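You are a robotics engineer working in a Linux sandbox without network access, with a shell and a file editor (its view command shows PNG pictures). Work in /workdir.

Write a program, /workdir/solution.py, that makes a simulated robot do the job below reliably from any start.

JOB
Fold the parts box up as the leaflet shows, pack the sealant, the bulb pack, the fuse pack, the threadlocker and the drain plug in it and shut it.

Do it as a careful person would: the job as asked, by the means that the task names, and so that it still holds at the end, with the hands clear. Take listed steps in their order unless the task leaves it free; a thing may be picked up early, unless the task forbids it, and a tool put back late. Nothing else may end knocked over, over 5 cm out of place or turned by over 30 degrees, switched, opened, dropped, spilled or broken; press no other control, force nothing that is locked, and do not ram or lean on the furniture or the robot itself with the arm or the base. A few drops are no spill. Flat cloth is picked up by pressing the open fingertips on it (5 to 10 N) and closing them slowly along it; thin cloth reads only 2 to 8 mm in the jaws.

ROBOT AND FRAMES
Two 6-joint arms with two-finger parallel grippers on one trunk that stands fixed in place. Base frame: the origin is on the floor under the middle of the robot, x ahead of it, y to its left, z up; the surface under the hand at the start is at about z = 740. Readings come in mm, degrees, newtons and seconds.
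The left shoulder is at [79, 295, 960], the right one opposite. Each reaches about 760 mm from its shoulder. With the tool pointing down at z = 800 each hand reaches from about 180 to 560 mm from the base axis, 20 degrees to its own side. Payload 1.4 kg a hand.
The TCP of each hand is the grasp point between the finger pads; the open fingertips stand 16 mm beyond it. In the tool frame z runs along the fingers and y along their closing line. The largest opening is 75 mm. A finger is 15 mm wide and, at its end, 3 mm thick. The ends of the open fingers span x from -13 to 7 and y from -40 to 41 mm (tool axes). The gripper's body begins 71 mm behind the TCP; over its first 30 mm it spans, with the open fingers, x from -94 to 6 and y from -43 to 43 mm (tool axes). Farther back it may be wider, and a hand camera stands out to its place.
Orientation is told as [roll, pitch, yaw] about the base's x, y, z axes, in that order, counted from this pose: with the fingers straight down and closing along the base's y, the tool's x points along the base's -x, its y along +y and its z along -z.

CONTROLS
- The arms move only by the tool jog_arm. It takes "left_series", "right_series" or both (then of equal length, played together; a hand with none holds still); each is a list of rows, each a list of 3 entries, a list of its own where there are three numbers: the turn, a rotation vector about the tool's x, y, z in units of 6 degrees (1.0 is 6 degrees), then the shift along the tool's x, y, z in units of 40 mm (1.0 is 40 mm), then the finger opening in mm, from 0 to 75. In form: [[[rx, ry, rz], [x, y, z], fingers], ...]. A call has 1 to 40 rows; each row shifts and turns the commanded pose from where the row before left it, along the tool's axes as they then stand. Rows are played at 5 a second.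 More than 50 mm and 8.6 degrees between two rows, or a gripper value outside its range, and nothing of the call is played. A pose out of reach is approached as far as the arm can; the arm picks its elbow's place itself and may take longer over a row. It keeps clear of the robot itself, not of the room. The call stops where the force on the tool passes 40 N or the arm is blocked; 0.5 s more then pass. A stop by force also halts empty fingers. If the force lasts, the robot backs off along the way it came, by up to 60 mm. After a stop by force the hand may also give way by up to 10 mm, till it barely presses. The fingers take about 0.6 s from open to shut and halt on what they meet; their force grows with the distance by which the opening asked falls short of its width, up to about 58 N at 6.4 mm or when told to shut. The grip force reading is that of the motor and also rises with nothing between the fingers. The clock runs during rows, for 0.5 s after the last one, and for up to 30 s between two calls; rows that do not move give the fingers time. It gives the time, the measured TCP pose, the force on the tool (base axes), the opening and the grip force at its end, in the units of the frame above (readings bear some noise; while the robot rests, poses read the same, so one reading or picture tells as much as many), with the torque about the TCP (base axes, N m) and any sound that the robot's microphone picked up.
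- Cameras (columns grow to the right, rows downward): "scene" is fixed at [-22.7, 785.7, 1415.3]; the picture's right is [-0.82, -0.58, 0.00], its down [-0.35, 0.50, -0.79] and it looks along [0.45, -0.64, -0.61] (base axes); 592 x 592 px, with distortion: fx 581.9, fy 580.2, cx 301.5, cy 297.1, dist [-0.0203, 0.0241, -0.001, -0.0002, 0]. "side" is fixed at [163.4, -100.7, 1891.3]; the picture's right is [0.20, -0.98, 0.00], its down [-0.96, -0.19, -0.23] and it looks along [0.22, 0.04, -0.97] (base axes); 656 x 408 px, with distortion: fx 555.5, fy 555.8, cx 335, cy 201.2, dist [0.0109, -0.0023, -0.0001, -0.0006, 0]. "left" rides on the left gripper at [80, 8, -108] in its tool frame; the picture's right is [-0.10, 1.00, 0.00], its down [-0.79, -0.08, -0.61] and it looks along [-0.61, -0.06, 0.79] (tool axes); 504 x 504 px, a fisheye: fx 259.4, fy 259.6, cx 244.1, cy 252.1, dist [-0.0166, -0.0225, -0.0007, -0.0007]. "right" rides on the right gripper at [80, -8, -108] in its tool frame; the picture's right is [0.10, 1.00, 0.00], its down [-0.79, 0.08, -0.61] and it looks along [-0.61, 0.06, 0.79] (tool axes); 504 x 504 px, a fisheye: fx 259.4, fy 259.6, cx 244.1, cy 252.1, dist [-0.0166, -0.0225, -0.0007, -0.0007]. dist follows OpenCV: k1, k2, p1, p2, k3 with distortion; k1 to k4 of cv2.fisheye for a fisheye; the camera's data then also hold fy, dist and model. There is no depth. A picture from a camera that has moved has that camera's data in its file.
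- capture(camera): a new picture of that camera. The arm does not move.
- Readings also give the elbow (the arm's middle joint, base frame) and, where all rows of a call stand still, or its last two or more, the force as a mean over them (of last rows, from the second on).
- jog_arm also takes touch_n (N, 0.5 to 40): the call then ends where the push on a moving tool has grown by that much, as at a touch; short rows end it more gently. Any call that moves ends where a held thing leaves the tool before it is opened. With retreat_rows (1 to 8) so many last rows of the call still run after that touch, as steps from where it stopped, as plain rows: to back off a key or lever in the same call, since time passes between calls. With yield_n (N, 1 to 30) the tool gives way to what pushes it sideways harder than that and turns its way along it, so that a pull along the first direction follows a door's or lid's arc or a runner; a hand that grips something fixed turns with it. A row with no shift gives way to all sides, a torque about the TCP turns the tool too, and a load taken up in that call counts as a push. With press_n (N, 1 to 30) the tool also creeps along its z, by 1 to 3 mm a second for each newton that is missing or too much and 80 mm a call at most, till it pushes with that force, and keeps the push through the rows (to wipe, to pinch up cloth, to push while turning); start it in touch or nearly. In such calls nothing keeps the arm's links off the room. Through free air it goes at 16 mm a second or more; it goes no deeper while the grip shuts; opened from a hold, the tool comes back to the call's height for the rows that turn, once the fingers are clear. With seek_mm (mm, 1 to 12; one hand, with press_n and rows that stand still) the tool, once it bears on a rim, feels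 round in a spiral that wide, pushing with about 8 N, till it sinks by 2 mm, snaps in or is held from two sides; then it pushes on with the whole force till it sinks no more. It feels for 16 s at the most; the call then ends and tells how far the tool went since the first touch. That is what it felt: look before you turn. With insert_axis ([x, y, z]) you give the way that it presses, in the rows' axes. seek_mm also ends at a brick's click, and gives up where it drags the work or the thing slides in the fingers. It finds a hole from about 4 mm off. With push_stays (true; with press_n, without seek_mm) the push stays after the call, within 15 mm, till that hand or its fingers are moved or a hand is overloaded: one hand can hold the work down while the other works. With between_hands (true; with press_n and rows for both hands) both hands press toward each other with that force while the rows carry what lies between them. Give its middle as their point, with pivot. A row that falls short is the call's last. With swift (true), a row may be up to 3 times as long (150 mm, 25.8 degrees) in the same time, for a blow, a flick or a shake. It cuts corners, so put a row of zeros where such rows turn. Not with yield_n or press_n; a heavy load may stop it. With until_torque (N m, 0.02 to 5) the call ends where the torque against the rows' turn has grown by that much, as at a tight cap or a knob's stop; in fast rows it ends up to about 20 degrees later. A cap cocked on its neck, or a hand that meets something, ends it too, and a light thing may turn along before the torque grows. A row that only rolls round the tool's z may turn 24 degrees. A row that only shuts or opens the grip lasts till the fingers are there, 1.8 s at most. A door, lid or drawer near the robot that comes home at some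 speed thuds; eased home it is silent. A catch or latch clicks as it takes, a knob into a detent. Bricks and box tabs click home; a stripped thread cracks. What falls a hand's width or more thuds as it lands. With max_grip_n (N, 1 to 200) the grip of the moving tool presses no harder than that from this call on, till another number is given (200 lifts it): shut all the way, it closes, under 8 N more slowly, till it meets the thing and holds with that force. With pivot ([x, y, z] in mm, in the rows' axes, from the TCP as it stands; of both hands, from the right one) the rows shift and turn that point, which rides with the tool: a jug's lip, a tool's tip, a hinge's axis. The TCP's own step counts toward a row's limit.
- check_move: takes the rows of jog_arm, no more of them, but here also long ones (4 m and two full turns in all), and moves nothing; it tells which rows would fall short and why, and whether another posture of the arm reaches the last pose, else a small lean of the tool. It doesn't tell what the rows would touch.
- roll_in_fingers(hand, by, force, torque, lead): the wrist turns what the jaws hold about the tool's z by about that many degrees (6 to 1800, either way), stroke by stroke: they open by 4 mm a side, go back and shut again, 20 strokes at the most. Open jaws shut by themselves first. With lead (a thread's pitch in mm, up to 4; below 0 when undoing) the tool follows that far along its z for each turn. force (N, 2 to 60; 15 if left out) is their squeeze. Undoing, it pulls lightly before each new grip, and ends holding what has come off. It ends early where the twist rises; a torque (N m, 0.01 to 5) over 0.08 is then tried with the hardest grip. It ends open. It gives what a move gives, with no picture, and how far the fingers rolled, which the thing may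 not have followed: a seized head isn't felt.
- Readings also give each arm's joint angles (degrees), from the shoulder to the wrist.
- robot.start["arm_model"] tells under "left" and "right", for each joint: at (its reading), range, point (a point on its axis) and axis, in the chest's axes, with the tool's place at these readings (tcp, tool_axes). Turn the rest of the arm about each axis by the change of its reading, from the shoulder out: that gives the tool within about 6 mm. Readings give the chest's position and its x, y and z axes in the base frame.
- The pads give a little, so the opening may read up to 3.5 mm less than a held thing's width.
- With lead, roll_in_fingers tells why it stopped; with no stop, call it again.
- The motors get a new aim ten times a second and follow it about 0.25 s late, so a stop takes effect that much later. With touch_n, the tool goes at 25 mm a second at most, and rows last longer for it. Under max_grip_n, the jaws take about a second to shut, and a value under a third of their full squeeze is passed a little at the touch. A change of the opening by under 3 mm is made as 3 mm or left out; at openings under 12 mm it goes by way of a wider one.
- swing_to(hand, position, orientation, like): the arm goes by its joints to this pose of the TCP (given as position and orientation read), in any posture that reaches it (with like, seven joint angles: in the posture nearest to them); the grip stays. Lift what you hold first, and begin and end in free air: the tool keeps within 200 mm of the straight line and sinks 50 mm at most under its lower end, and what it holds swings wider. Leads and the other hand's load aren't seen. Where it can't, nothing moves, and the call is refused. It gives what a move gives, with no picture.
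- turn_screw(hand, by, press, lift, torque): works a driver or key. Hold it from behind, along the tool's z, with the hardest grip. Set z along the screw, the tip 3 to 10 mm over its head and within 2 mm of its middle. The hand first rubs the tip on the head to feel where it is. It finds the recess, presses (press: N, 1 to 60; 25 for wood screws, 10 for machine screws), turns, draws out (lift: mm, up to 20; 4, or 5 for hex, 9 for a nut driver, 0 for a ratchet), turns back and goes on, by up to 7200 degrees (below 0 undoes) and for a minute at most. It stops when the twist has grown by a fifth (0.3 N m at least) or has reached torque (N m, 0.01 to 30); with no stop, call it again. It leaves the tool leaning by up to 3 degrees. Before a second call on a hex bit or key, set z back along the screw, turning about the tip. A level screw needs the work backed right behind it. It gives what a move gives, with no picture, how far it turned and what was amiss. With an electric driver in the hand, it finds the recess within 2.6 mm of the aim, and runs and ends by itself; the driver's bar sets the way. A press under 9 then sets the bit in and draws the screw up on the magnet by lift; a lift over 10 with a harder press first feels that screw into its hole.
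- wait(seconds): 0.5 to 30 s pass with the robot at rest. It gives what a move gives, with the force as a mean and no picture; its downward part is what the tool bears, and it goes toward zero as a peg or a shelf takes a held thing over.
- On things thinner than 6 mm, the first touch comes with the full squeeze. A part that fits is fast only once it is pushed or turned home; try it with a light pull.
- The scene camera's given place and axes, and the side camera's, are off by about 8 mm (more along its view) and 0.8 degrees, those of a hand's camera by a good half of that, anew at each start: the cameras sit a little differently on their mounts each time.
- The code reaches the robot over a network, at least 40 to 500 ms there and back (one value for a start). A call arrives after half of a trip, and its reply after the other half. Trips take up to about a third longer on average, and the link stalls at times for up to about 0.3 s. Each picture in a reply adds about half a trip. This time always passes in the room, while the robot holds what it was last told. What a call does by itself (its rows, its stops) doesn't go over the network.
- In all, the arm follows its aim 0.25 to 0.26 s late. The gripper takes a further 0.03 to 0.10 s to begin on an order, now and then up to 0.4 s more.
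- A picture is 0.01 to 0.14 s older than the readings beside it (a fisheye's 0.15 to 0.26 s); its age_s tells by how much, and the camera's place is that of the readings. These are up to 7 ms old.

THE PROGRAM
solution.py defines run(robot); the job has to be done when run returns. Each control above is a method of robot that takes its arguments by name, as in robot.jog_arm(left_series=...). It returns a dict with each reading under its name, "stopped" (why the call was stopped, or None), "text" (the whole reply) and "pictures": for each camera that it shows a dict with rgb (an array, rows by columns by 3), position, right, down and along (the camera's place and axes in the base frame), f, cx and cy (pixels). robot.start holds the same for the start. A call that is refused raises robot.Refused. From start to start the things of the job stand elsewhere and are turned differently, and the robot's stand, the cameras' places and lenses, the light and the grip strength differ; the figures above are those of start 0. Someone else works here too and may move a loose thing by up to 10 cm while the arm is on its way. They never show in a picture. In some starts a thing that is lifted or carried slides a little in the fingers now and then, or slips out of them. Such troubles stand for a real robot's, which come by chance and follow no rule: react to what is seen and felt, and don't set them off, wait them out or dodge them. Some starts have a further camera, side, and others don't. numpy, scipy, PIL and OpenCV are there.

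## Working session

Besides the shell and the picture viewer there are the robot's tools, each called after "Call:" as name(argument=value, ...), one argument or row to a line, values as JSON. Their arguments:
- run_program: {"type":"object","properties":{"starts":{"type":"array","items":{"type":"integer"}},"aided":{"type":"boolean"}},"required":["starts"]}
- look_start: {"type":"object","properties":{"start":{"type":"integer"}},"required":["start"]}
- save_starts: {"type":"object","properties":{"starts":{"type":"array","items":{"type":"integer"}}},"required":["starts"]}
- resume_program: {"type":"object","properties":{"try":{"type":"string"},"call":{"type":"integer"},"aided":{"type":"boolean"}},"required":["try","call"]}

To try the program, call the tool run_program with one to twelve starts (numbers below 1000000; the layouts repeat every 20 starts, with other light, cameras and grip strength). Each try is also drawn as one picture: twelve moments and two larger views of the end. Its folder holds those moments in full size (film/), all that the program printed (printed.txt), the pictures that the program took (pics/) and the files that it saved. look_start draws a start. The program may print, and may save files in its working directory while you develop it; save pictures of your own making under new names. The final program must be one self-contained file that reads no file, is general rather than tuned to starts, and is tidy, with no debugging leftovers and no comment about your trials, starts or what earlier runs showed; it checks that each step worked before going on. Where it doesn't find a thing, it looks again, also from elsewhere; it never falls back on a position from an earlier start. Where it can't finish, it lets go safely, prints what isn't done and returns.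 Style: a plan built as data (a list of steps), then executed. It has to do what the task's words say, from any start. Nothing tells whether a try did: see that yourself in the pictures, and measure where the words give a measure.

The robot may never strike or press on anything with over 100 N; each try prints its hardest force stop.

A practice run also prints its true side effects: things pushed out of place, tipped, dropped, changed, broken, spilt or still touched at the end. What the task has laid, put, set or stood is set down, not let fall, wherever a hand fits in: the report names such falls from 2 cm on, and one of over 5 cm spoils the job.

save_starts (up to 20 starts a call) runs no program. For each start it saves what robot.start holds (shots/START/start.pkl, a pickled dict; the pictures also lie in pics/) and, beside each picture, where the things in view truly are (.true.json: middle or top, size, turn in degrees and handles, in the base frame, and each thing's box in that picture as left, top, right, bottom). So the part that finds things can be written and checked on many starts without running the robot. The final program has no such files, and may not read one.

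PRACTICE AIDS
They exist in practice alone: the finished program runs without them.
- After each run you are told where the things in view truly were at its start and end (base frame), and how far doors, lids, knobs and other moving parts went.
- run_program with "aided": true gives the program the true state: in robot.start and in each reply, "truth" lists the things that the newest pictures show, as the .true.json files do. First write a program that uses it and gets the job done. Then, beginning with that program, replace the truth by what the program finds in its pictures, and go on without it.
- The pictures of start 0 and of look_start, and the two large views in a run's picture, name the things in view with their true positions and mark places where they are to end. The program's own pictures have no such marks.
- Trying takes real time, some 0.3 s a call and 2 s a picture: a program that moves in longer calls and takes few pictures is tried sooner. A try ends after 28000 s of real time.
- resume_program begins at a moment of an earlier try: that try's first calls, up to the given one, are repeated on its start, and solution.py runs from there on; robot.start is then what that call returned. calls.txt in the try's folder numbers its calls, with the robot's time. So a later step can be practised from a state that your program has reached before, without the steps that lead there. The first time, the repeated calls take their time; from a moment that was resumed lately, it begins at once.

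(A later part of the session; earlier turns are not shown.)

View /workdir/v/m.png

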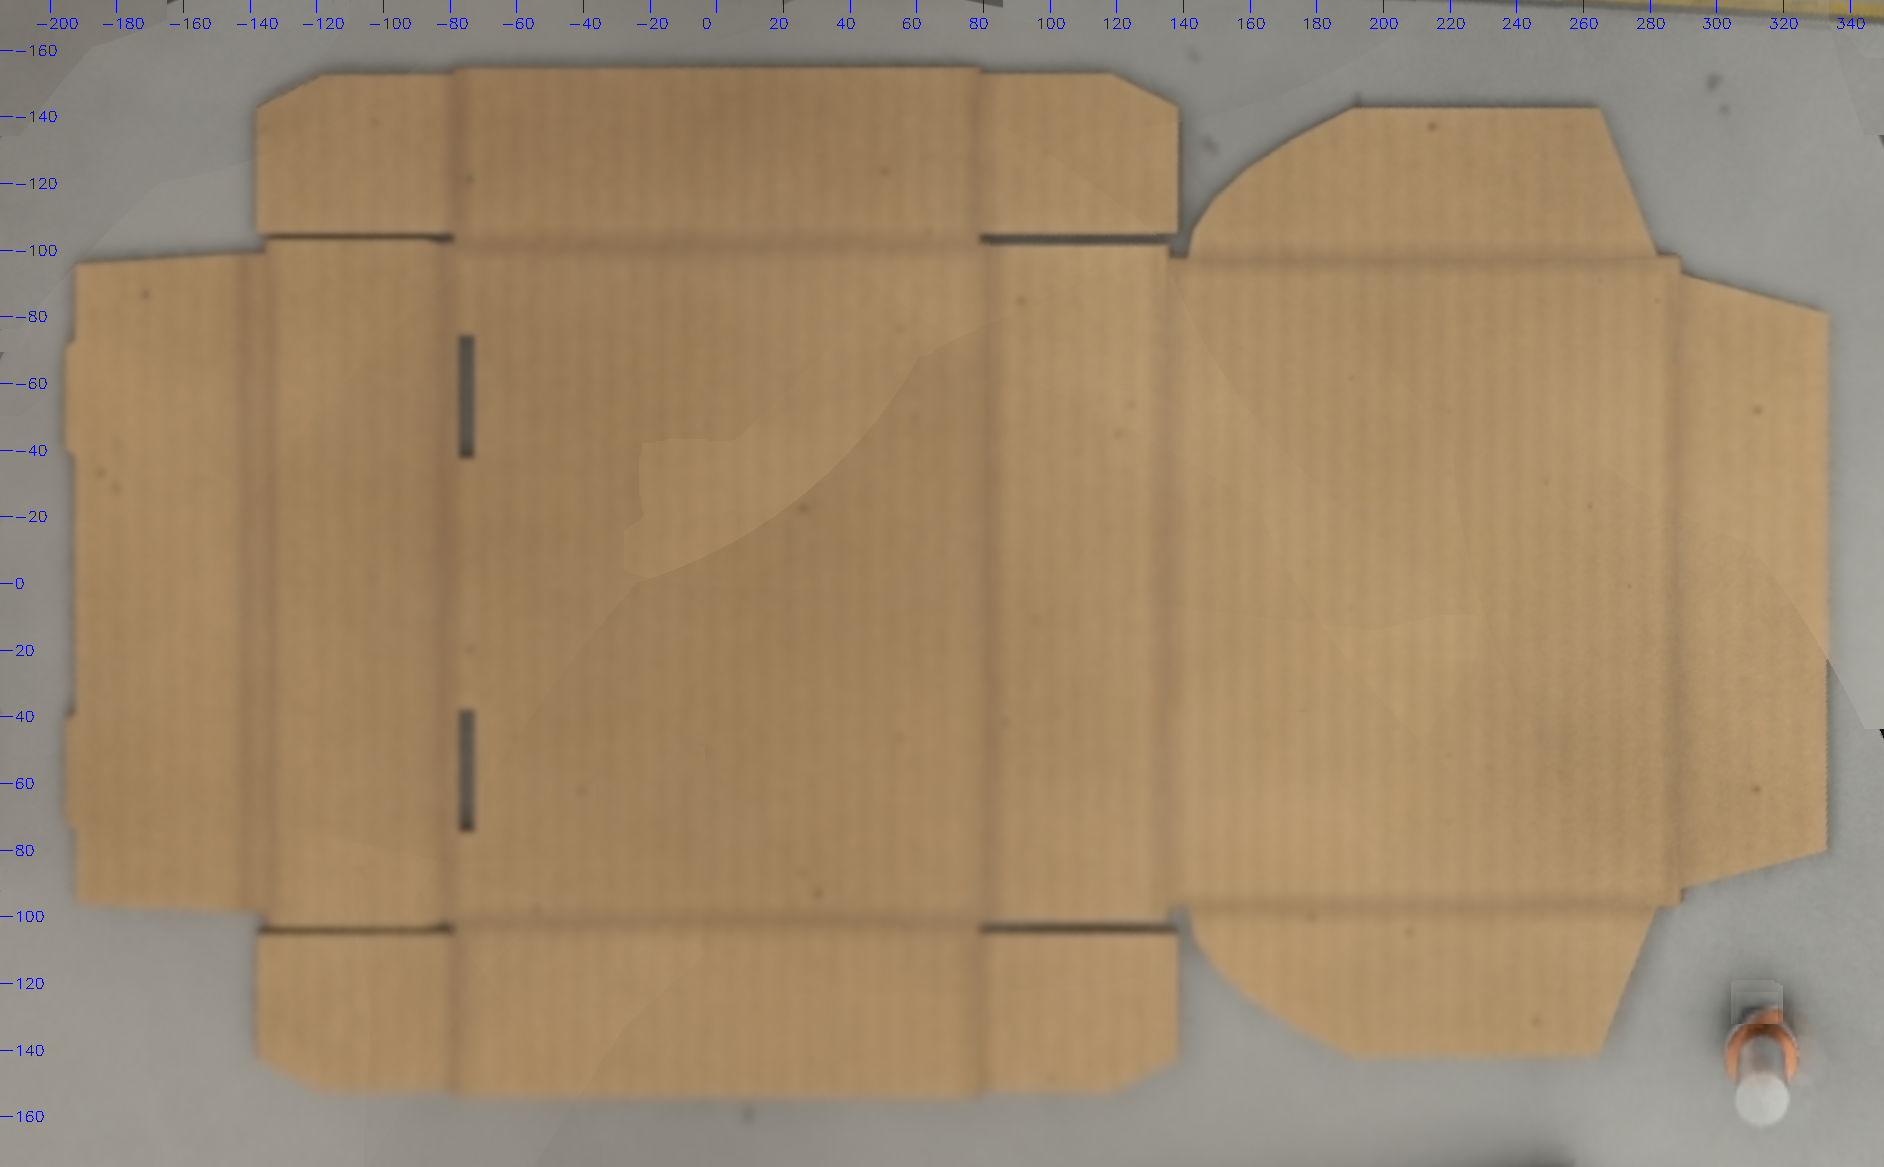

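```bash
cd /workdir/dev && cat > an3.py <<'EOF'
from an2 import *
np.set_printoptions(precision=2,suppress=True,linewidth=200)
F=pickle.load(open('fit1.pkl','rb'))
def jac(h,q):
    T=fk(h,q);J=np.zeros((6,6))
    for j in range(6):
        U=fk(h,q+np.eye(6)[j]*1e-3);J[:3,j]=(U[:3,3]-T[:3,3])/1e3/np.radians(1e-3);J[3:,j]=Rot.from_matrix(U[:3,:3]@T[:3,:3].T).as_rotvec()/np.radians(1e-3)
    return J
def grav(h,q):
    def U(q):
        T,p,_=fk(h,q,True)
        return 9.81e-3*(1.47*(p[0][2]+p[1][2])/2+0.98*(p[1][2]+p[2][2])/2+0.47*p[2][2]+0.4*p[3][2]+0.7*app(T,[-44,0,-100])[2])
    return np.array([(U(q+np.eye(6)[j]*1e-3)-U(q))/np.radians(1e-3) for j in range(6)])
if __name__=='__main__':
  for h in SIDE:
    D=[(qread(r,h),inv(T),inv(tread(r,h))@camT(c),ik(h,la['cmd'][h])[0],np.r_[r[h+'_contact_force'],r[h+'_moment']]) for (hh,r,c,la),(T,n,e) in zip(S,F) if hh==h and n>200]
    print(h,'mount',np.mean([d[2][:3,3] for d in D],0),np.std([d[2][:3,3] for d in D],0))
    for d in D[:12]: print('  dq',d[3]-d[0],'tau',jac(h,d[0]).T@d[4], 'g',grav(h,d[0]))
    M=D[0][2]
    for mode in range(4):
        def res(x):
            o=[]
            for q,Tbc,_,qc,w in D:
                g=grav(h,q)
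                qq=q+x[:6]+(mode>=1)*x[15:21]*g+(mode>=2)*x[21:27]*np.tanh(g/.05)+(mode>=3)*x[27:33]*np.tanh((qc-q)/.1)
                E=inv(fk(h,qq)@M@dT(x[6:12]))@B@T_(rz(x[14]),[x[12],x[13],0])@Tbc
                o+=[E[:3,3],Rot.from_matrix(E[:3,:3]).as_rotvec(degrees=True)*3]
            return np.r_[np.concatenate(o),x[:6]/3,x[6:9]/5,x[9:12],x[12:14]*2,x[14]*3,x[15:]/2]
        r=least_squares(res,np.zeros(33),loss='soft_l1');E=r.fun[:6*len(D)].reshape(-1,6)
        print(mode,'rms',E.std(0)/[1,1,1,3,3,3],'off',r.x[:6],'cam',r.x[6:12],'\n   flex',r.x[15:21],'bl',r.x[21:27],r.x[27:])
EOF
python3 an3.py
```

```text
left mount [  79.68    7.4  -108.13] [0.16 0.14 0.15]
  dq [ 0.16  0.87  0.33 -0.35  0.62  0.28] tau [-0.41 -0.38 -0.29  0.02  0.18 -0.04] g [ 0.   -8.85 -4.66  0.07  0.11  0.  ]
  dq [-0.05 -0.16  0.22 -0.18  0.64 -0.25] tau [ 0.25 -0.42 -0.91 -0.45 -0.08  0.08] g [ 0.   -7.   -4.34  0.07  0.18  0.  ]
  dq [ 0.2  -0.39  0.43 -0.63 -0.39 -0.38] tau [ 0.01  0.04 -0.82 -0.61  0.01 -0.03] g [ 0.   -6.99 -4.92 -0.54  0.09  0.  ]
  dq [-0.1   0.67  0.68 -0.69 -0.53  0.24] tau [ 0.25 -0.84 -0.82 -0.22 -0.16  0.04] g [ 0.   -7.6  -4.57 -0.28 -0.08  0.  ]
  dq [ 0.42 -0.42  0.27  0.33  0.88 -0.24] tau [ 0.1  -0.22 -1.08 -0.81 -0.06  0.  ] g [ 0.   -5.98 -4.54 -0.04  0.14  0.  ]
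  dq [-0.2   0.6  -0.43  0.18 -0.37  0.67] tau [ 0.44  0.35  1.33  0.98  0.08 -0.12] g [ 0.   -9.74 -4.6   0.34 -0.09  0.  ]
  dq [-0.62 -0.55  0.39 -0.25  0.74  0.04] tau [ 0.18 -0.17 -1.15 -0.8  -0.17  0.08] g [ 0.   -6.39 -4.17  0.29  0.01  0.  ]
  dq [-0.29  0.72  0.26 -0.22 -0.39 -0.35] tau [ 0.14 -0.58 -0.53 -0.02 -0.19  0.1 ] g [ 0.   -6.27 -3.74 -0.04 -0.15  0.  ]
  dq [ 0.21  0.79 -1.02  0.58  0.58  0.07] tau [-0.02  0.34  1.32  0.91  0.01 -0.01] g [ 0.   -8.9  -4.48  0.24 -0.05  0.  ]
  dq [-0.51 -0.64  0.63 -0.51  0.53  0.38] tau [ 0.5  -0.2  -0.93 -0.64 -0.4   0.1 ] g [ 0.   -3.69 -4.9  -0.33  0.07  0.  ]
  dq [ 0.23  0.58 -0.19  0.13 -0.43  0.28] tau [ 0.39  0.49  1.46  1.14  0.09 -0.3 ] g [  0.   -11.35  -5.06  -0.07  -0.17   0.  ]
  dq [-0.29  0.25  0.69 -0.54  0.4  -0.32] tau [-0.06 -0.5  -0.66 -0.2  -0.09  0.07] g [ 0.   -4.48 -3.9  -0.44 -0.08  0.  ]
0 rms [1.06 0.89 1.21 0.33 0.34 0.17] off [ 0.09  0.68 -0.27  0.5   0.47 -3.48] cam [ 0.79 -2.75 -4.99 -0.04 -0.21  0.06] 
   flex [0. 0. 0. 0. 0. 0.] bl [0. 0. 0. 0. 0. 0.] [0. 0. 0. 0. 0. 0.]
1 rms [0.94 0.92 1.03 0.29 0.32 0.19] off [ 0.11  0.32 -0.59  0.62  0.39 -3.48] cam [ 0.86 -3.21 -4.63 -0.01 -0.16  0.09] 
   flex [ 0.   -0.03 -0.06 -0.6   1.06  0.  ] bl [0. 0. 0. 0. 0. 0.] [0. 0. 0. 0. 0. 0.]
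2 rms [0.95 0.93 1.02 0.28 0.32 0.19] off [ 0.1   0.22 -0.44  0.63  0.4  -3.49] cam [ 0.84 -3.2  -4.6  -0.02 -0.16  0.09] 
   flex [-0.   -0.03 -0.07 -0.43  1.5   0.  ] bl [ 0.   -0.1   0.19 -0.06 -0.07  0.  ] [0. 0. 0. 0. 0. 0.]
3 rms [0.71 1.   0.8  0.31 0.24 0.17] off [ 0.14  0.31 -0.84  0.62  0.41 -3.44] cam [ 1.09 -2.82 -4.72 -0.04 -0.17  0.05] 
   flex [ 0.   -0.03 -0.16 -0.23  2.22 -0.  ] bl [-0.   -0.14  0.37 -0.03 -0.1   0.  ] [-0.18  0.09  0.14 -0.   -0.14  0.02]
right mount [  80.43   -7.49 -107.89] [0.15 0.16 0.17]
  dq [-0.04  1.25 -0.9   0.36  0.61  0.41] tau [-0.25  0.11  0.59  0.71 -0.   -0.05] g [  0.   -12.97  -4.95   0.1    0.24   0.  ]
  dq [-0.26  0.99  0.1  -0.08 -0.45 -0.07] tau [ 0.73 -0.69 -0.53 -0.17 -0.27  0.03] g [  0.   -11.78  -5.18  -0.29  -0.03   0.  ]
  dq [-0.19  0.6  -0.01 -0.   -0.45 -0.54] tau [ 0.18 -0.86 -0.87 -0.36 -0.09  0.08] g [  0.   -11.06  -5.26  -0.44  -0.13   0.  ]
  dq [ 0.17  0.87  0.2  -0.36  0.21 -0.39] tau [-0.05 -0.43 -0.23  0.04 -0.04  0.06] g [  0.   -10.09  -4.85  -0.25  -0.02   0.  ]
  dq [ 0.19  0.81 -0.4   0.34  0.34  0.34] tau [ 0.23  0.97  1.87  1.58 -0.04 -0.33] g [  0.   -11.33  -5.14  -0.05   0.1    0.  ]
  dq [-0.05  0.91  0.15 -0.65 -0.44 -0.2 ] tau [ 0.   -0.1   0.34  0.5   0.04 -0.05] g [  0.   -12.61  -5.27  -0.18  -0.12   0.  ]
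  dq [ 0.14  0.68  0.29 -0.46  0.15 -0.4 ] tau [-0.08 -0.68 -0.52 -0.08 -0.06  0.08] g [ 0.   -9.96 -4.84 -0.31 -0.04  0.  ]
  dq [-0.25  0.69  1.2  -1.37  0.32  0.37] tau [ 0.07 -1.41 -0.96 -0.31 -0.07  0.04] g [  0.   -11.82  -5.44  -0.58   0.11   0.  ]
  dq [-0.34  0.99  0.7  -0.68 -0.75 -0.59] tau [ 0.21 -0.77 -0.53 -0.12 -0.16  0.09] g [  0.   -11.2   -5.    -0.25  -0.07   0.  ]
  dq [ 0.11 -1.1   0.95 -0.83  0.09 -0.3 ] tau [-0.33 -0.19 -1.19 -0.91  0.13 -0.01] g [ 0.   -8.25 -5.34 -0.48 -0.07  0.  ]
  dq [ 0.08  0.28  1.31 -1.03  0.44 -0.01] tau [-0.25 -0.67 -0.51 -0.11  0.07 -0.01] g [ 0.   -9.56 -4.79 -0.4   0.12  0.  ]
  dq [-0.24  0.5  -0.17  0.16 -0.62  0.49] tau [ 0.99  0.82  1.56  1.08 -0.21 -0.25] g [  0.   -11.62  -5.48  -0.47  -0.1    0.  ]
0 rms [1.09 0.95 0.99 0.24 0.21 0.21] off [ 0.49 -0.1   0.82 -1.41  1.29  2.83] cam [2.04 3.91 1.78 0.05 0.04 0.1 ] 
   flex [0. 0. 0. 0. 0. 0.] bl [0. 0. 0. 0. 0. 0.] [0. 0. 0. 0. 0. 0.]
1 rms [0.98 0.81 0.93 0.22 0.21 0.16] off [ 0.51 -1.03  0.35 -1.43  1.29  2.87] cam [2.1  2.94 3.1  0.06 0.01 0.07] 
   flex [ 0.   -0.05 -0.13 -0.39 -0.58  0.  ] bl [0. 0. 0. 0. 0. 0.] [0. 0. 0. 0. 0. 0.]
2 rms [0.98 0.81 0.92 0.22 0.21 0.16] off [ 0.51 -0.72  0.26 -1.44  1.29  2.87] cam [2.1  2.94 3.1  0.07 0.   0.07] 
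   flex [ 0.   -0.05 -0.13 -0.39 -0.74 -0.  ] bl [ 0.    0.32 -0.11 -0.    0.02  0.  ] [0. 0. 0. 0. 0. 0.]
3 rms [0.81 0.95 0.65 0.22 0.17 0.16] off [ 0.5  -0.74  0.78 -1.5   1.29  2.81] cam [2.09 3.18 2.86 0.05 0.01 0.07] 
   flex [ 0.   -0.07  0.02 -0.38 -0.25  0.  ] bl [-0.    0.32 -0.34 -0.01 -0.03  0.  ] [-0.1  -0.07 -0.05 -0.07 -0.06 -0.08]
```

```bash
cd /workdir/dev && cat >> bot.py <<'EOF'
def dT(x): return T_(Rot.from_rotvec(x[3:],degrees=True).as_matrix(),x[:3])
CAL0={'left':(np.array([0.09,0.68,-0.27,0.5,0.47,-3.48]),np.array([0.79,-2.75,-4.99,-0.04,-0.21,0.06])),
      'right':(np.array([0.49,-0.1,0.82,-1.41,1.29,2.83]),np.array([2.04,3.91,1.78,0.05,0.04,0.1]))}
B0=T_(rz(3.2),[379,64,740])
def toread(h,T): return fk(h,ik(h,T)[0]-CAL0[h][0])
def totrue(h,r): return fk(h,qread(r,h)+CAL0[h][0])
def truecam(h,r,c): return totrue(h,r)@inv(tread(r,h))@camT(c)@dT(CAL0[h][1])
EOF
cat > /workdir/solution.py <<'EOF'
import sys; sys.path.insert(0,'/workdir/dev')
from bot import *
def run(robot):
    b=Bot(robot)
    try:
        b.goj('left',P([380,260,900],[0,-20,-90]))
        b.goj('right',P([330,20,860],[0,0,0]))
        b.go('right',P([330,20,790],[0,0,0]))
        b.goj('left',P([380,190,900],[0,-10,-90]))
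        for g in (75,0):
            for y in list(range(-60,151,15))[::1 if g else -1]:
                b.go('right',P([330,20,790],[0,0,y]),g,quiet=True);b.wait();b.cap('left')
        b.cap('right')
        b.goj('left',P([400,200,840],[0,-35,-90]))
        for g in (75,0):
            for y in list(range(-60,151,30))[::1 if g else -1]:
                b.go('right',P([330,20,790],[0,0,y]),g,quiet=True);b.wait();b.cap('left');b.cap('scene')
    finally: b.save()
EOF
```

```text
(no output)
```

Call:
run_program(
  starts=[0],
)

```text
start 0: the program ran to its end; ended at 156 s after 160 calls; force stops 0; side effects: none; picture: runs/005_start0/film.png
truly, at the start (base frame, mm): parts box middle [379.0, 64.0, 741.0], turned 3.0 degrees; sealant middle [486.0, -311.0, 751.0], turned 105.0 degrees; parts box inside top [379.0, 66.0, 743.0], turned 3.0 degrees; bulb pack middle [421.0, -202.0, 751.0], turned 12.0 degrees; fuse pack middle [570.0, -217.0, 749.0], turned -45.0 degrees; threadlocker middle [595.0, 478.0, 750.0], turned -70.0 degrees; drain plug middle [497.0, 384.0, 751.0], turned 11.0 degrees; parts box back wall middle [373.0, 172.0, 741.0], turned to -0.0 degrees (shut 90.0, open 0.0); parts box lid middle [367.0, 275.0, 741.0], turned to 0.0 degrees (shut 90.0, open 0.0); parts box left lid wing middle [250.0, 272.0, 741.0], turned to 0.0 degrees (shut 90.0, open 0.0); parts box left back ear middle [245.0, 164.0, 741.0], turned to 0.0 degrees (shut 90.0, open 0.0); parts box lid flap middle [362.0, 373.0, 741.0], turned to 0.0 degrees (shut 90.0, open 0.0); parts box right lid wing middle [484.0, 285.0, 741.0], turned to 0.0 degrees (shut 90.0, open 0.0); parts box right back ear middle [501.0, 179.0, 741.0], turned to 0.0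 degrees (shut 90.0, open 0.0); parts box left side middle [251.0, 57.0, 741.0], turned to 0.0 degrees (shut 90.0, open 0.0); parts box right side middle [507.0, 71.0, 741.0], turned to 0.0 degrees (shut 90.0, open 0.0)
truly, at the end (base frame, mm): parts box middle [379.0, 64.0, 741.0], turned 3.0 degrees; sealant middle [486.0, -311.0, 751.0], turned 105.0 degrees; parts box inside top [379.0, 66.0, 743.0], turned 3.0 degrees; bulb pack middle [421.0, -202.0, 751.0], turned 12.0 degrees; fuse pack middle [570.0, -217.0, 749.0], turned -45.0 degrees; threadlocker middle [595.0, 478.0, 750.0], turned -70.0 degrees; drain plug middle [497.0, 384.0, 751.0], turned 11.0 degrees; parts box front wall middle [385.0, -44.0, 741.0], turned to -0.0 degrees (shut 90.0, open 0.0); parts box wall top middle [387.0, -74.0, 741.0], turned to -0.0 degrees (shut 90.0, open 0.0); parts box left side middle [251.0, 57.0, 741.0], turned to 0.0 degrees (shut 90.0, open 0.0); parts box back wall middle [373.0, 172.0, 741.0], turned to -0.0 degrees (shut 90.0, open 0.0); parts box left front ear middle [257.0, -50.0, 741.0], turned to -0.0 degrees (shut 90.0, open 0.0); parts box inner wall middle [388.0, -103.0, 741.0], turned to -0.0 degrees (shut 90.0, open 0.0); parts box lid middle [367.0, 275.0, 741.0], turned to 0.0 degrees (shut 90.0, open 0.0); parts box right back ear middle [501.0, 179.0, 741.0], turned to 0.0 degrees (shut 90.0, open 0.0); parts box right lid wing middle [484.0, 285.0, 741.0], turned to 0.0 degrees (shut 90.0, open 0.0)
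truly, parts that move: parts box back wall turns from 90 (shut) to 0 (open) degrees: -0 at the start, -0 to -0 on the way, -0 at the end; parts box lid turns from 90 (shut) to 0 (open) degrees: 0 at the start, 0 to 0 on the way, 0 at the end; parts box left lid wing turns from 90 (shut) to 0 (open) degrees: 0 at the start, 0 to 0 on the way, 0 at the end; parts box left back ear turns from 90 (shut) to 0 (open) degrees: 0 at the start, 0 to 0 on the way, 0 at the end; parts box lid flap turns from 90 (shut) to 0 (open) degrees: 0 at the start, 0 to 0 on the way, 0 at the end; parts box right lid wing turns from 90 (shut) to 0 (open) degrees: 0 at the start, 0 to 0 on the way, 0 at the end; parts box right back ear turns from 90 (shut) to 0 (open) degrees: 0 at the start, 0 to 0 on the way, 0 at the end; parts box left side turns from 90 (shut) to 0 (open) degrees: 0 at the start, 0 to 0 on the way, 0 at the end
1 left [380. 260. 900.] -> [380.9, 259.8, 903.0] [0.3, -19.5, -90.0] F [-0.1, 0.5, 1.5] w 75.1 
2 right [330.  20. 860.] -> [328.5, 17.2, 864.5] [-0.1, 0.3, 0.2] F [-4.3, -4.9, -1.0] w 75.1 
3 right [330.  20. 790.] -> [333.7, 23.6, 797.7] [0.7, -0.4, 0.2] F [0.3, 0.2, 1.9] w 75.1 
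4 left [380. 190. 900.] -> [377.3, 194.5, 899.3] [-0.4, -10.9, -90.0] F [-2.9, 1.9, -0.4] w 75.1 
96 left [400. 200. 840.] -> [400.6, 201.9, 844.1] [0.6, -34.9, -90.4] F [-2.3, -1.2, 1.7] w 75.1
```

```bash
cd /workdir/dev && cat > an4.py <<'EOF'
from bot import *
log=pickle.load(open('../runs/005_start0/log.pkl','rb'))
S=[]
for k,a,r in log:
    if k in('jog','wait'): last=r
    if k=='cap' and a=='left':
        c=r['pictures'][a];S.append((c,inv(truecam('left',last,c))@totrue('right',last),last))
def ortho(c,T,plane):
    U,V=np.meshgrid(np.arange(-130,130,.55),np.arange(-200,30,.55))
    Pp=np.stack([U,0*U,V],-1) if plane=='x' else np.stack([0*U,U,V],-1)
    uv=project(c,app(T,Pp)).astype(np.float32)
    m=cv2.remap(c['rgb'][:,:,::-1],uv[...,0],uv[...,1],cv2.INTER_CUBIC)
    m=(255*(m/255.)**.6).astype(np.uint8)
    for u in range(-120,130,20):
        cv2.putText(m,str(u),(int((u+130)/.55)-10,410),0,.35,(255,0,0))
        for v in range(-180,30,20): cv2.circle(m,(int((u+130)/.55),int((v+200)/.55)),1,(0,0,255),-1)
    for v in range(-180,30,20): cv2.putText(m,str(v),(0,int((v+200)/.55)),0,.35,(255,0,0))
    return m
if __name__=='__main__':
    print(len(S))
    ims=[cv2.resize((255*(S[i][0]['rgb'][:,:,::-1]/255.)**.7).astype(np.uint8),(473,419)) for i in (32,35,43,40)]+[ortho(*S[i][:2],p) for i,p in ((32,'x'),(35,'y'),(43,'x'),(40,'y'))]
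    cv2.imwrite('../v/m.png',np.vstack([np.hstack(ims[:4]),np.hstack(ims[4:])]))
EOF
python3 an4.py
```

```text
46
```

View /workdir/v/m.png

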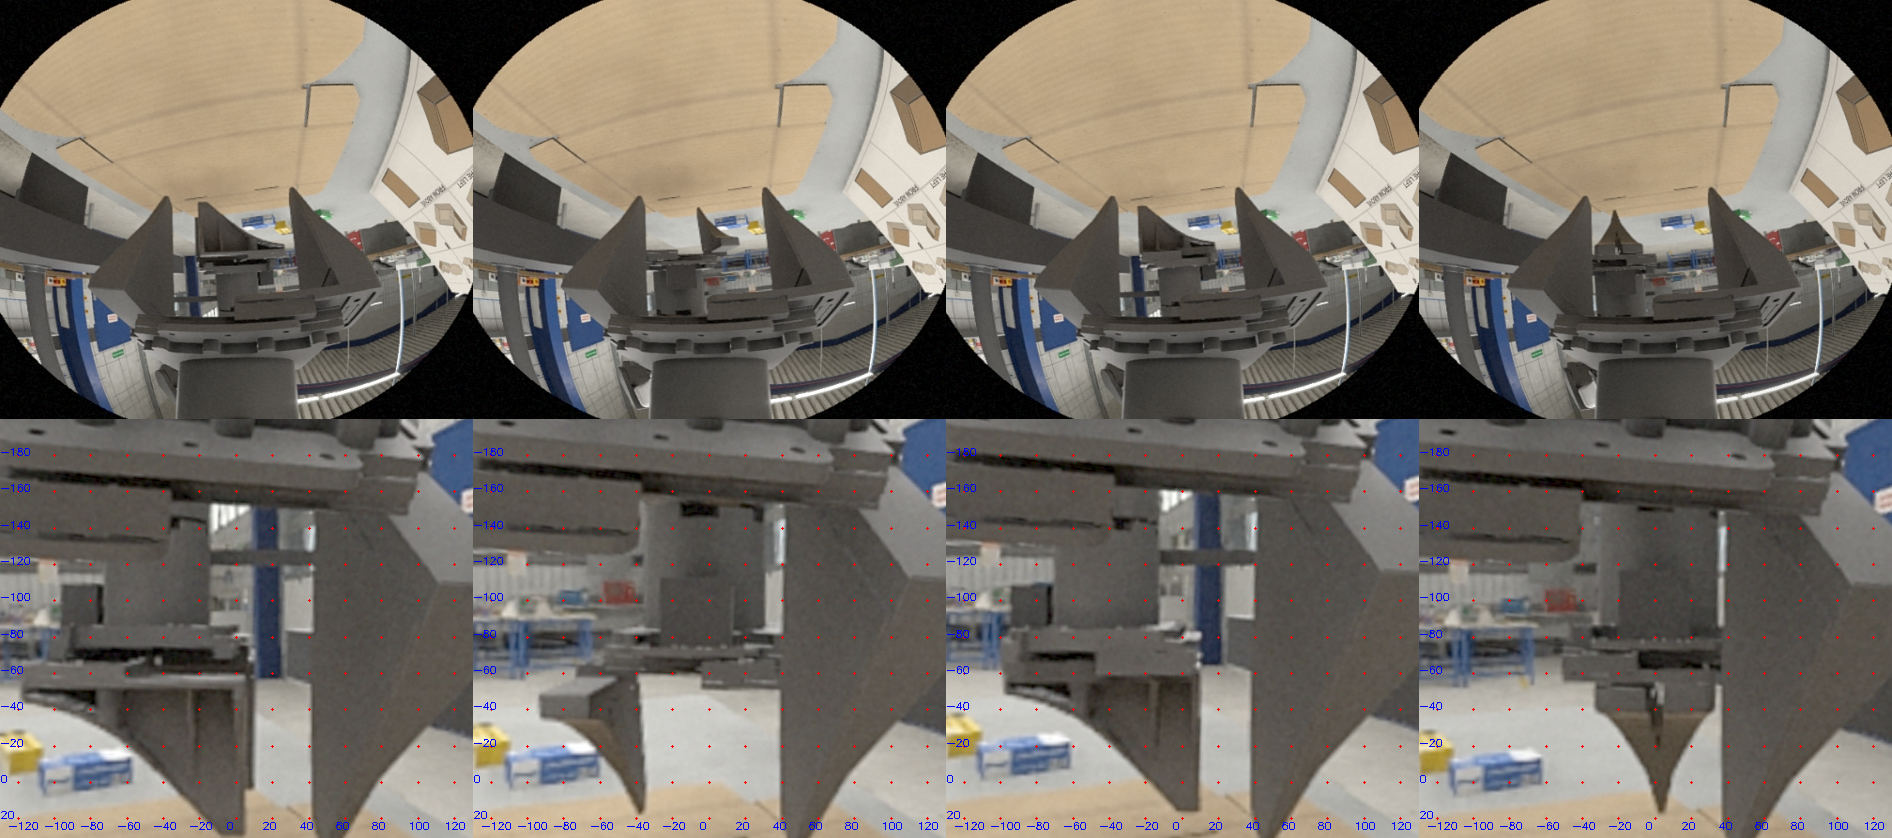

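```bash
cd /workdir/dev && cat > an5.py <<'EOF'
from an4 import *
def ortho(c,T,plane,off=0,res=.22):
    U,V=np.meshgrid(np.arange(-110,40,res),np.arange(-100,30,res))
    Pp=np.stack([U,0*U+off,V],-1) if plane=='x' else np.stack([0*U+off,U+35,V],-1)
    uv=project(c,app(T,Pp)).astype(np.float32)
    m=cv2.remap(c['rgb'][:,:,::-1],uv[...,0],uv[...,1],cv2.INTER_CUBIC)
    m=(255*(m/255.)**.6).astype(np.uint8);sh=0 if plane=='x' else 35
    for u in range(-100,80,10):
        cv2.putText(m,str(u),(int((u-sh+110)/res)-10,580),0,.4,(255,0,0))
        for v in range(-90,30,10): cv2.circle(m,(int((u-sh+110)/res),int((v+100)/res)),1,(0,0,255),-1)
    for v in range(-90,30,10): cv2.putText(m,str(v),(0,int((v+100)/res)),0,.4,(255,0,0))
    return m
for i in (43,40,25,19,35): print(inv(S[i][1])[:3,3])
ims=[ortho(*S[i][:2],p,o) for i,p,o in ((43,'x',0),(40,'y',0),(25,'x',0),(35,'y',0))]
cv2.imwrite('../v/m.png',np.vstack([np.hstack(ims[:2]),np.hstack(ims[2:])]))
c=log[0][2]['pictures']['right']['rgb'];
for k,a,r in log:
    if k=='cap' and a=='right': d=r['pictures'][a]['rgb']
cv2.imwrite('../v/a.png',cv2.resize((255*(np.vstack([c[190:420,50:430],d[190:420,50:430]])[:,:,::-1]/255.)**.6).astype(np.uint8),None,fx=2.5,fy=2.5,interpolation=cv2.INTER_CUBIC))
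EOF
python3 an5.py
```

```text
[  17.2  330.3 -104.2]
[-331.3   14.3  -88.4]
[ 254.4  129.9 -209.3]
[ 196.7  200.7 -211.6]
[-330.8   23.9  -96.6]
```

View /workdir/v/m.png

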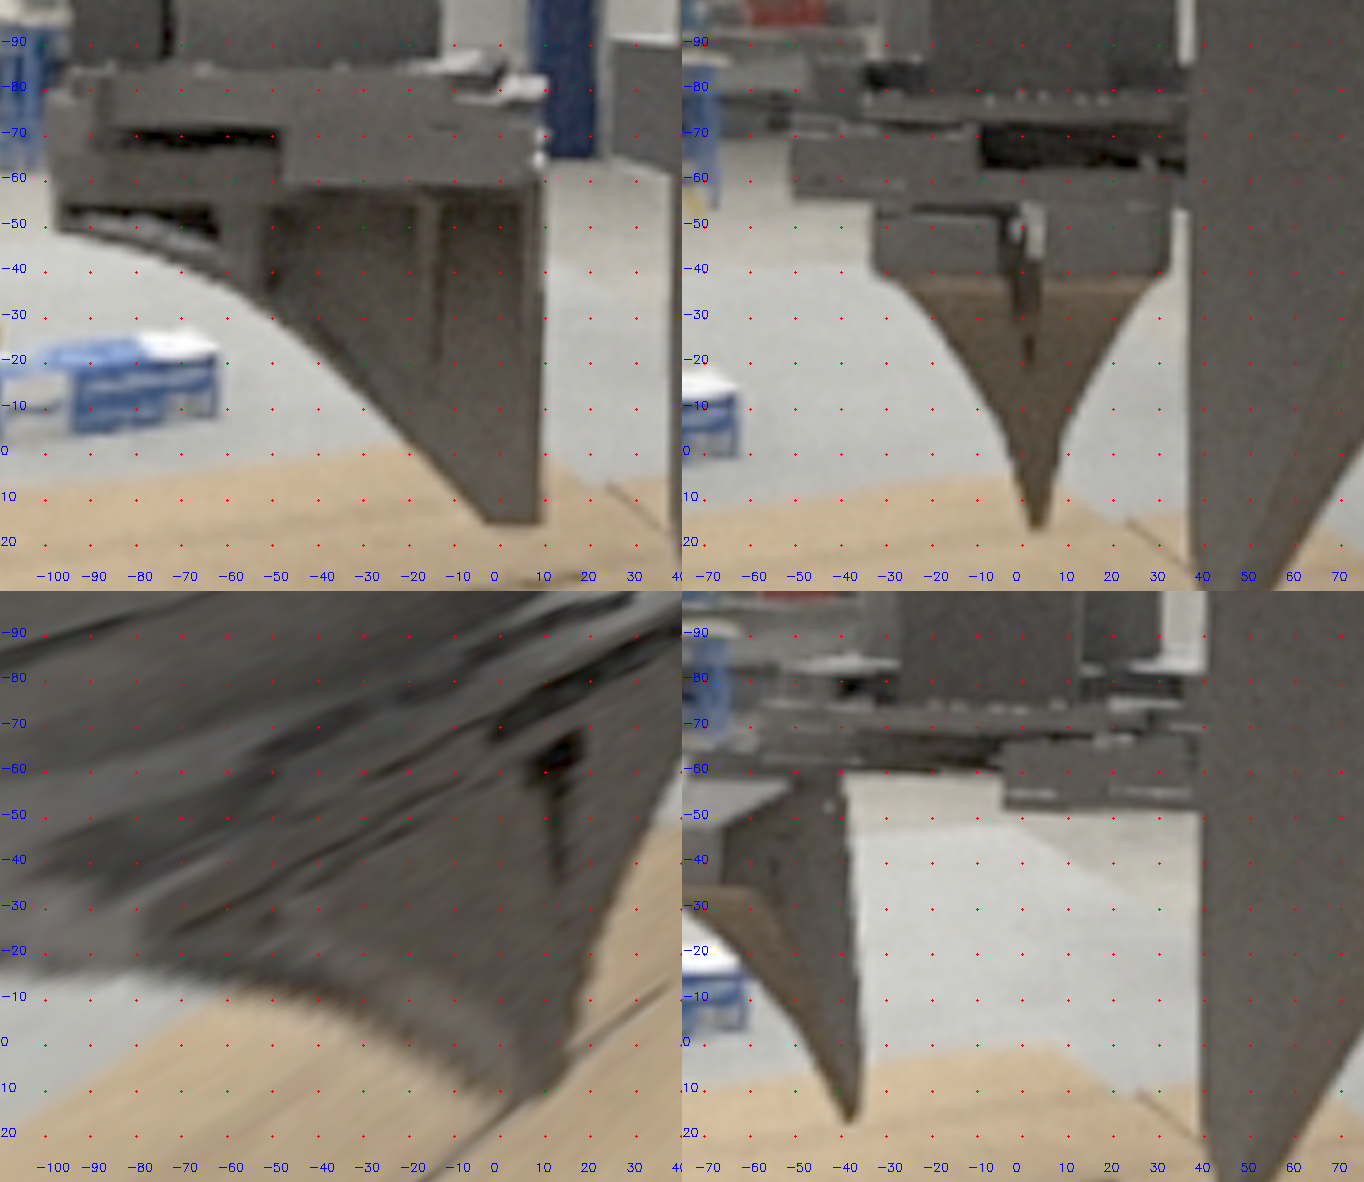

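View /workdir/v/a.png

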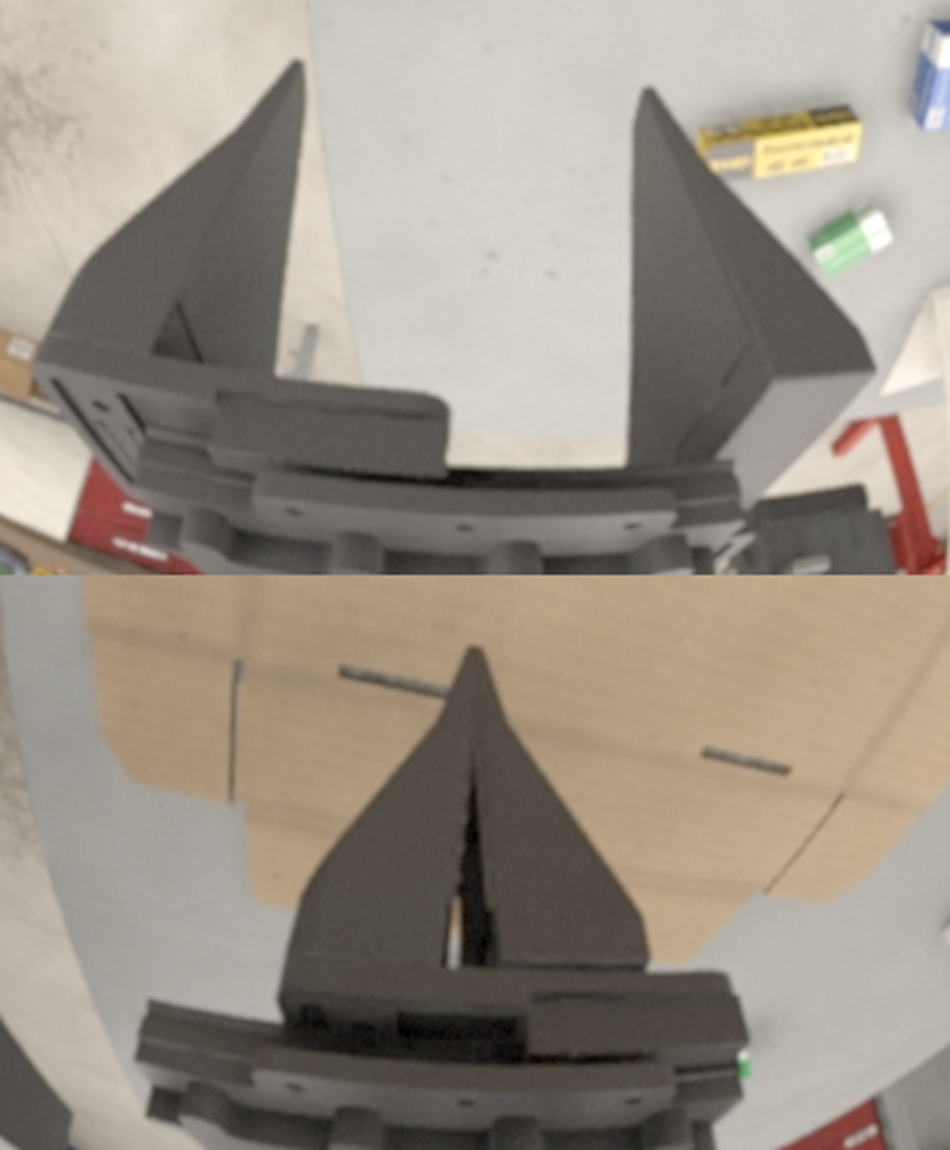

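```bash
cd /workdir/dev && cat >> bot.py <<'EOF'
SHORT={'left side':'LS','right side':'RS','left front ear':'LFE','right front ear':'RFE','left back ear':'LBE','right back ear':'RBE','front wall':'FW','wall top':'WT','inner wall':'IW','back wall':'BW','lid':'LID','left lid wing':'LW','right lid wing':'RW','lid flap':'FL'}
DB=np.array([.25,.65,.6,.45,.5,.35])
def tool(p,yaw=0,pitch=0,roll=0,at=(1,0,16)):
    """pose with tool point `at` on p; roll tips the fingers toward tool +y, pitch toward tool -x"""
    R=rz(yaw)@ry(-pitch)@rx(roll)@R0
    return T_(R,np.array(p,float)-R@np.array(at,float))
class X(Bot):
    B=B0
    def true(s,h): return fk(h,ik(h,s.T(h))[0]+CAL0[h][0])
    def tip(s,h,at=(1,0,16)): return app(inv(s.B)@s.true(h),at)
    def plan(s,h,Ts,g=None,step=40,turn=7,comp=1,joint=False):
        Ts=[s.B@T for T in (Ts if isinstance(Ts,list) else [Ts])]
        A=s.des.get(h,s.true(h));out=[]
        for B in Ts:
            if joint:
                qa,qb=ik(h,A)[0],ik(h,B)[0];n=int(np.abs(qa-qb).max()/3.5)+1
                out+=[fk(h,qa+(qb-qa)*i/n) for i in range(1,n+1)]
            else: out+=interp(A,B,nsteps(A,B,step,turn))
            A=B
        q0=ik(h,s.des.get(h,s.true(h)))[0];s.des[h]=A;cm=[];sg=s.sg.get(h,np.zeros(6))
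        for T in out:
            q,m=ik(h,T)
            if m<1: raise RuntimeError(f'unreach {h} {q} {app(inv(s.B)@T,[1,0,16])}')
            sg=np.clip(sg+(q-q0)/.15,-1,1);q0=q
            cm.append(fk(h,q-CAL0[h][0]+comp*sg*DB))
        s.sg[h]=sg
        fin=[];A=s.cmd[h]
        for B in cm: fin+=interp(A,B,nsteps(A,B,49,8.4));A=B
        gs=[s.g[h] if g is None else g]*len(fin)
        return fin,gs
    def __init__(s,r):
        super().__init__(r);s.des={};s.sg={}
    def mv(s,h,Ts,g=None,step=40,turn=7,comp=1,joint=False,say=True,**k):
        r=s.play({h:s.plan(h,Ts,g,step,turn,comp,joint)},quiet=True,**k)
        if r['stopped']: s.des.pop(h)
        if say: s.say(h)
        return r
    def mv2(s,L,R,gl=None,gr=None,step=40,turn=7,comp=1,**k):
        r=s.play({'left':s.plan('left',L,gl,step,turn,comp),'right':s.plan('right',R,gr,step,turn,comp)},quiet=True,**k)
        if r['stopped']: s.des={}
        s.say('left');s.say('right')
    def say(s,h):
        r=s.last
        print(len(s.log)-1,h[0],'want',app(inv(s.B)@s.des[h],[1,0,16]) if h in s.des else '', 'is',s.tip(h),'F',np.array(r[h+'_contact_force']),'w',r[h+'_grip_width'],r.get('sound',''))
    def look(s,*cams):
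        s.truth={}
        for c in cams or ('side',): s.cap(c)
        t=s.truth.get('parts box')
        print('   #',len(s.log)-1,{SHORT[n[10:]]:round(v['now']) for n,v in s.truth.items() if 'now' in v and abs(v['now'])>.5},t and (t['centre'],t['yaw'],t['tilt']))
EOF
cat > show.py <<'EOF'
import sys,pickle,cv2,numpy as np,glob
run=sorted(glob.glob('/workdir/runs/*'))[-1] if sys.argv[1]=='-' else sorted(glob.glob('/workdir/runs/'+sys.argv[1]+'*'))[-1]
log=pickle.load(open(run+'/log.pkl','rb'));cams=sys.argv[2].split(',')
lo=int(sys.argv[3]) if len(sys.argv)>3 else 0;hi=int(sys.argv[4]) if len(sys.argv)>4 else 9999
W=int(sys.argv[5]) if len(sys.argv)>5 else 380
ims=[]
for i,(k,a,r) in enumerate(log):
    if k=='cap' and a in cams and lo<=i<=hi:
        m=r['pictures'][a]['rgb'][:,:,::-1]
        if a=='scene' and 'start0' in run: m=m[170:480,170:480]
        if a=='side' and 'start0' in run: m=m[70:340,120:390]
        if a in('left','right'): m=m[:400,52:452][::-1,::-1]
        m=cv2.resize(m,(W,W),interpolation=cv2.INTER_CUBIC).copy();cv2.putText(m,f'{i} {a}',(5,18),0,.6,(0,0,255),2);ims.append(m)
n=max(1,min(len(ims),1560//W))
while len(ims)%n: ims.append(ims[0]*0)
cv2.imwrite('/workdir/v/m.png',np.vstack([np.hstack(ims[i:i+n]) for i in range(0,len(ims),n)]))
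EOF
cat > /workdir/solution.py <<'EOF'
import sys; sys.path.insert(0,'/workdir/dev')
from bot import *
def run(robot):
    b=X(robot)
    try:
        L,R='left','right'
        b.mv(L,tool([10,120,60],-90,20),0,joint=True)
        b.mv(L,tool([10,120,8],-90,20),step=15)
        for z in (3,-3,-10,-20): b.mv(L,tool([10,120,z],-90,20),step=5)
        b.mv(R,tool([-168,-30,60],90,0,-25),0,joint=True)
        b.mv(R,tool([-168,-30,8],90,0,-25),step=15)
        for z in (3,0,-3): b.mv(R,tool([-168,-30,z],90,0,-25),step=3)
        b.look('right','side')
        for x in (-160,-154,-148,-142): b.mv(R,tool([x,-30,-2],90,0,-25),step=3)
        b.look('right','side')
        for x,z in ((-141,3),(-140,8),(-138,13),(-130,18),(-120,25)):
            b.mv(R,tool([x,-30,z],90,0,-25),step=3);b.look('right')
        b.look('scene','side')
        for x,z in ((-105,35),):
            b.mv(R,tool([x,-30,z],90,0,0),step=5);b.look('right')
        b.mv(R,tool([-165,-30,35],90,0,0),step=10);b.look('right','scene')
    finally: b.save()
EOF
```

```text
(no output)
```

Call:
run_program(
  starts=[0],
  aided=true,
)

```text
start 0: the program ran to its end; ended at 43 s after 36 calls; force stops 0; side effects: kit box back is still touched; picture: runs/006_start0/film.png
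truly, at the start (base frame, mm): parts box middle [379.0, 64.0, 741.0], turned 3.0 degrees; sealant middle [486.0, -311.0, 751.0], turned 105.0 degrees; parts box inside top [379.0, 66.0, 743.0], turned 3.0 degrees; bulb pack middle [421.0, -202.0, 751.0], turned 12.0 degrees; fuse pack middle [570.0, -217.0, 749.0], turned -45.0 degrees; threadlocker middle [595.0, 478.0, 750.0], turned -70.0 degrees; drain plug middle [497.0, 384.0, 751.0], turned 11.0 degrees; parts box back wall middle [373.0, 172.0, 741.0], turned to -0.0 degrees (shut 90.0, open 0.0); parts box lid middle [367.0, 275.0, 741.0], turned to 0.0 degrees (shut 90.0, open 0.0); parts box left lid wing middle [250.0, 272.0, 741.0], turned to 0.0 degrees (shut 90.0, open 0.0); parts box left back ear middle [245.0, 164.0, 741.0], turned to 0.0 degrees (shut 90.0, open 0.0); parts box lid flap middle [362.0, 373.0, 741.0], turned to 0.0 degrees (shut 90.0, open 0.0); parts box right lid wing middle [484.0, 285.0, 741.0], turned to 0.0 degrees (shut 90.0, open 0.0); parts box right back ear middle [501.0, 179.0, 741.0], turned to 0.0 degrees (shut 90.0, open 0.0); parts box left side middle [251.0, 57.0, 741.0], turned to 0.0 degrees (shut 90.0, open 0.0); parts box right side middle [507.0, 71.0, 741.0], turned to 0.0 degrees (shut 90.0, open 0.0)
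truly, at the end (base frame, mm): parts box middle [379.0, 64.0, 741.0], turned 3.0 degrees; sealant middle [486.0, -311.0, 751.0], turned 105.0 degrees; parts box inside top [379.0, 66.0, 743.0], turned 3.0 degrees; bulb pack middle [421.0, -202.0, 751.0], turned 12.0 degrees; fuse pack middle [570.0, -217.0, 749.0], turned -45.0 degrees; threadlocker middle [595.0, 478.0, 750.0], turned -70.0 degrees; drain plug middle [497.0, 384.0, 751.0], turned 11.0 degrees; parts box back wall middle [373.0, 172.0, 741.0], turned to -0.0 degrees (shut 90.0, open 0.0); parts box left side middle [251.0, 57.0, 742.0], turned to 0.0 degrees (shut 90.0, open 0.0); parts box left front ear middle [257.0, -51.0, 742.0], turned to -0.0 degrees (shut 90.0, open 0.0); parts box lid middle [367.0, 275.0, 742.0], turned to 0.1 degrees (shut 90.0, open 0.0); parts box right back ear middle [501.0, 178.0, 741.0], turned to 0.0 degrees (shut 90.0, open 0.0); parts box left back ear middle [245.0, 164.0, 741.0], turned to 0.0 degrees (shut 90.0, open 0.0); parts box right lid wing middle [484.0, 285.0, 742.0], turned to 0.0 degrees (shut 90.0, open 0.0); parts box front wall middle [385.0, -44.0, 742.0], turned to -0.0 degrees (shut 90.0, open 0.0); parts box left lid wing middle [250.0, 272.0, 742.0], turned to 0.0 degrees (shut 90.0, open 0.0)
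truly, parts that move: parts box back wall turns from 90 (shut) to 0 (open) degrees: -0 at the start, -0 to -0 on the way, -0 at the end; parts box lid turns from 90 (shut) to 0 (open) degrees: 0 at the start, 0 to 0.1 on the way, 0.1 at the end; parts box left lid wing turns from 90 (shut) to 0 (open) degrees: 0 at the start, 0 to 0 on the way, 0 at the end; parts box left back ear turns from 90 (shut) to 0 (open) degrees: 0 at the start, 0 to 0 on the way, 0 at the end; parts box lid flap turns from 90 (shut) to 0 (open) degrees: 0 at the start, 0 to 0 on the way, -0 at the end; parts box right lid wing turns from 90 (shut) to 0 (open) degrees: 0 at the start, 0 to 0 on the way, 0 at the end; parts box right back ear turns from 90 (shut) to 0 (open) degrees: 0 at the start, 0 to 0 on the way, 0 at the end; parts box left side turns from 90 (shut) to 0 (open) degrees: 0 at the start, 0 to 0 on the way, 0 at the end
1 l want [ 10. 120.  60.] is [  7.7 119.5  58.1] F [1.2 0.9 2. ] w 0.0 
2 l want [ 10. 120.   8.] is [  8.3 118.6   8.3] F [0.  1.2 2.6] w 0.0 
3 l want [ 10. 120.   3.] is [  7.3 119.4   2.4] F [-1.8 -0.2  1.7] w 0.0 
4 l want [ 10. 120.  -3.] is [  7.5 119.6   1.6] F [-1.3  1.2  6.3] w 0.0 
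5 l want [ 10. 120. -10.] is [  7.5 119.7   1.1] F [-2.   2.  12.3] w 0.0 
6 l want [ 10. 120. -20.] is [  7.3 119.3   0. ] F [-4.8  1.9 20.5] w 0.0 
7 r want [-168.  -30.   60.] is [-129.2  -54.6   66.7] F [0.7 1.5 1. ] w 0.0 
8 r want [-168.  -30.    8.] is [-130.4  -53.4   14.3] F [-0.8 -0.4  2.5] w 0.0 
9 r want [-168.  -30.    3.] is [-130.6  -53.9   10.4] F [-0.1  0.   1.7] w 0.0 
10 r want [-168.  -30.    0.] is [-130.8  -54.3    7.5] F [ 0.1 -0.2  0.8] w 0.0 
11 r want [-168.  -30.   -3.] is [-131.4  -54.3    4.2] F [0.7 1.2 1.8] w 0.0 
   # 13 {} ([379.0, 64.0, 741.0], 3.0, 0)
14 r want [-160.  -30.   -2.] is [-123.3  -54.2    4.2] F [-1.1 -2.2  1.2] w 0.0 
15 r want [-154.  -30.   -2.] is [-116.   -54.2    5.6] F [-1.8 -3.7  1. ] w 0.0 
16 r want [-148.  -30.   -2.] is [-110.1  -54.5    5. ] F [-2.1 -3.1  1.4] w 0.0 
17 r want [-142.  -30.   -2.] is [-103.5  -56.7    5.1] F [-2.  -2.8  1.2] w 0.0 
   # 19 {} ([379.0, 64.0, 741.0], 3.0, 0)
20 r want [-141.  -30.    3.] is [-101.7  -55.1    9.4] F [-0.2  0.6 -1.9] w 0.0 
   # 21 {} ([379.0, 64.0, 741.0], 3.0, 0)
22 r want [-140.  -30.    8.] is [-101.7  -56.2   14.2] F [-1.   0.6 -1.9] w 0.0 
   # 23 {} ([379.0, 64.0, 741.0], 3.0, 0)
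24 r want [-138.  -30.   13.] is [-99.9 -56.4  18.1] F [-0.6  0.5 -1.2] w 0.0 
   # 25 {} ([379.0, 64.0, 741.0], 3.0, 0)
26 r want [-130.  -30.   18.] is [-91.2 -58.2  23.6] F [-0.9 -1.  -1.6] w 0.0 
   # 27 {} ([379.0, 64.0, 741.0], 3.0, 0)
28 r want [-120.  -30.   25.] is [-81.2 -58.2  30.3] F [-1.3  0.3 -1.8] w 0.0 
   # 29 {} ([379.0, 64.0, 741.0], 3.0, 0)
   # 31 {} ([379.0, 64.0, 741.0], 3.0, 0)
32 r want [-105.  -30.   35.] is [-66.9 -60.1  41.7] F [-4.  -4.6  0.8] w 0.0 
   # 33 {} ([379.0, 64.0, 741.0], 3.0, 0)
34 r want [-165.  -30.   35.] is [-126.3  -54.3   42.2] F [ 2.6  4.5 -1.3] w 0.0 
   # 36 {} ([379.0, 64.0, 741.0], 3.0, 0)
```

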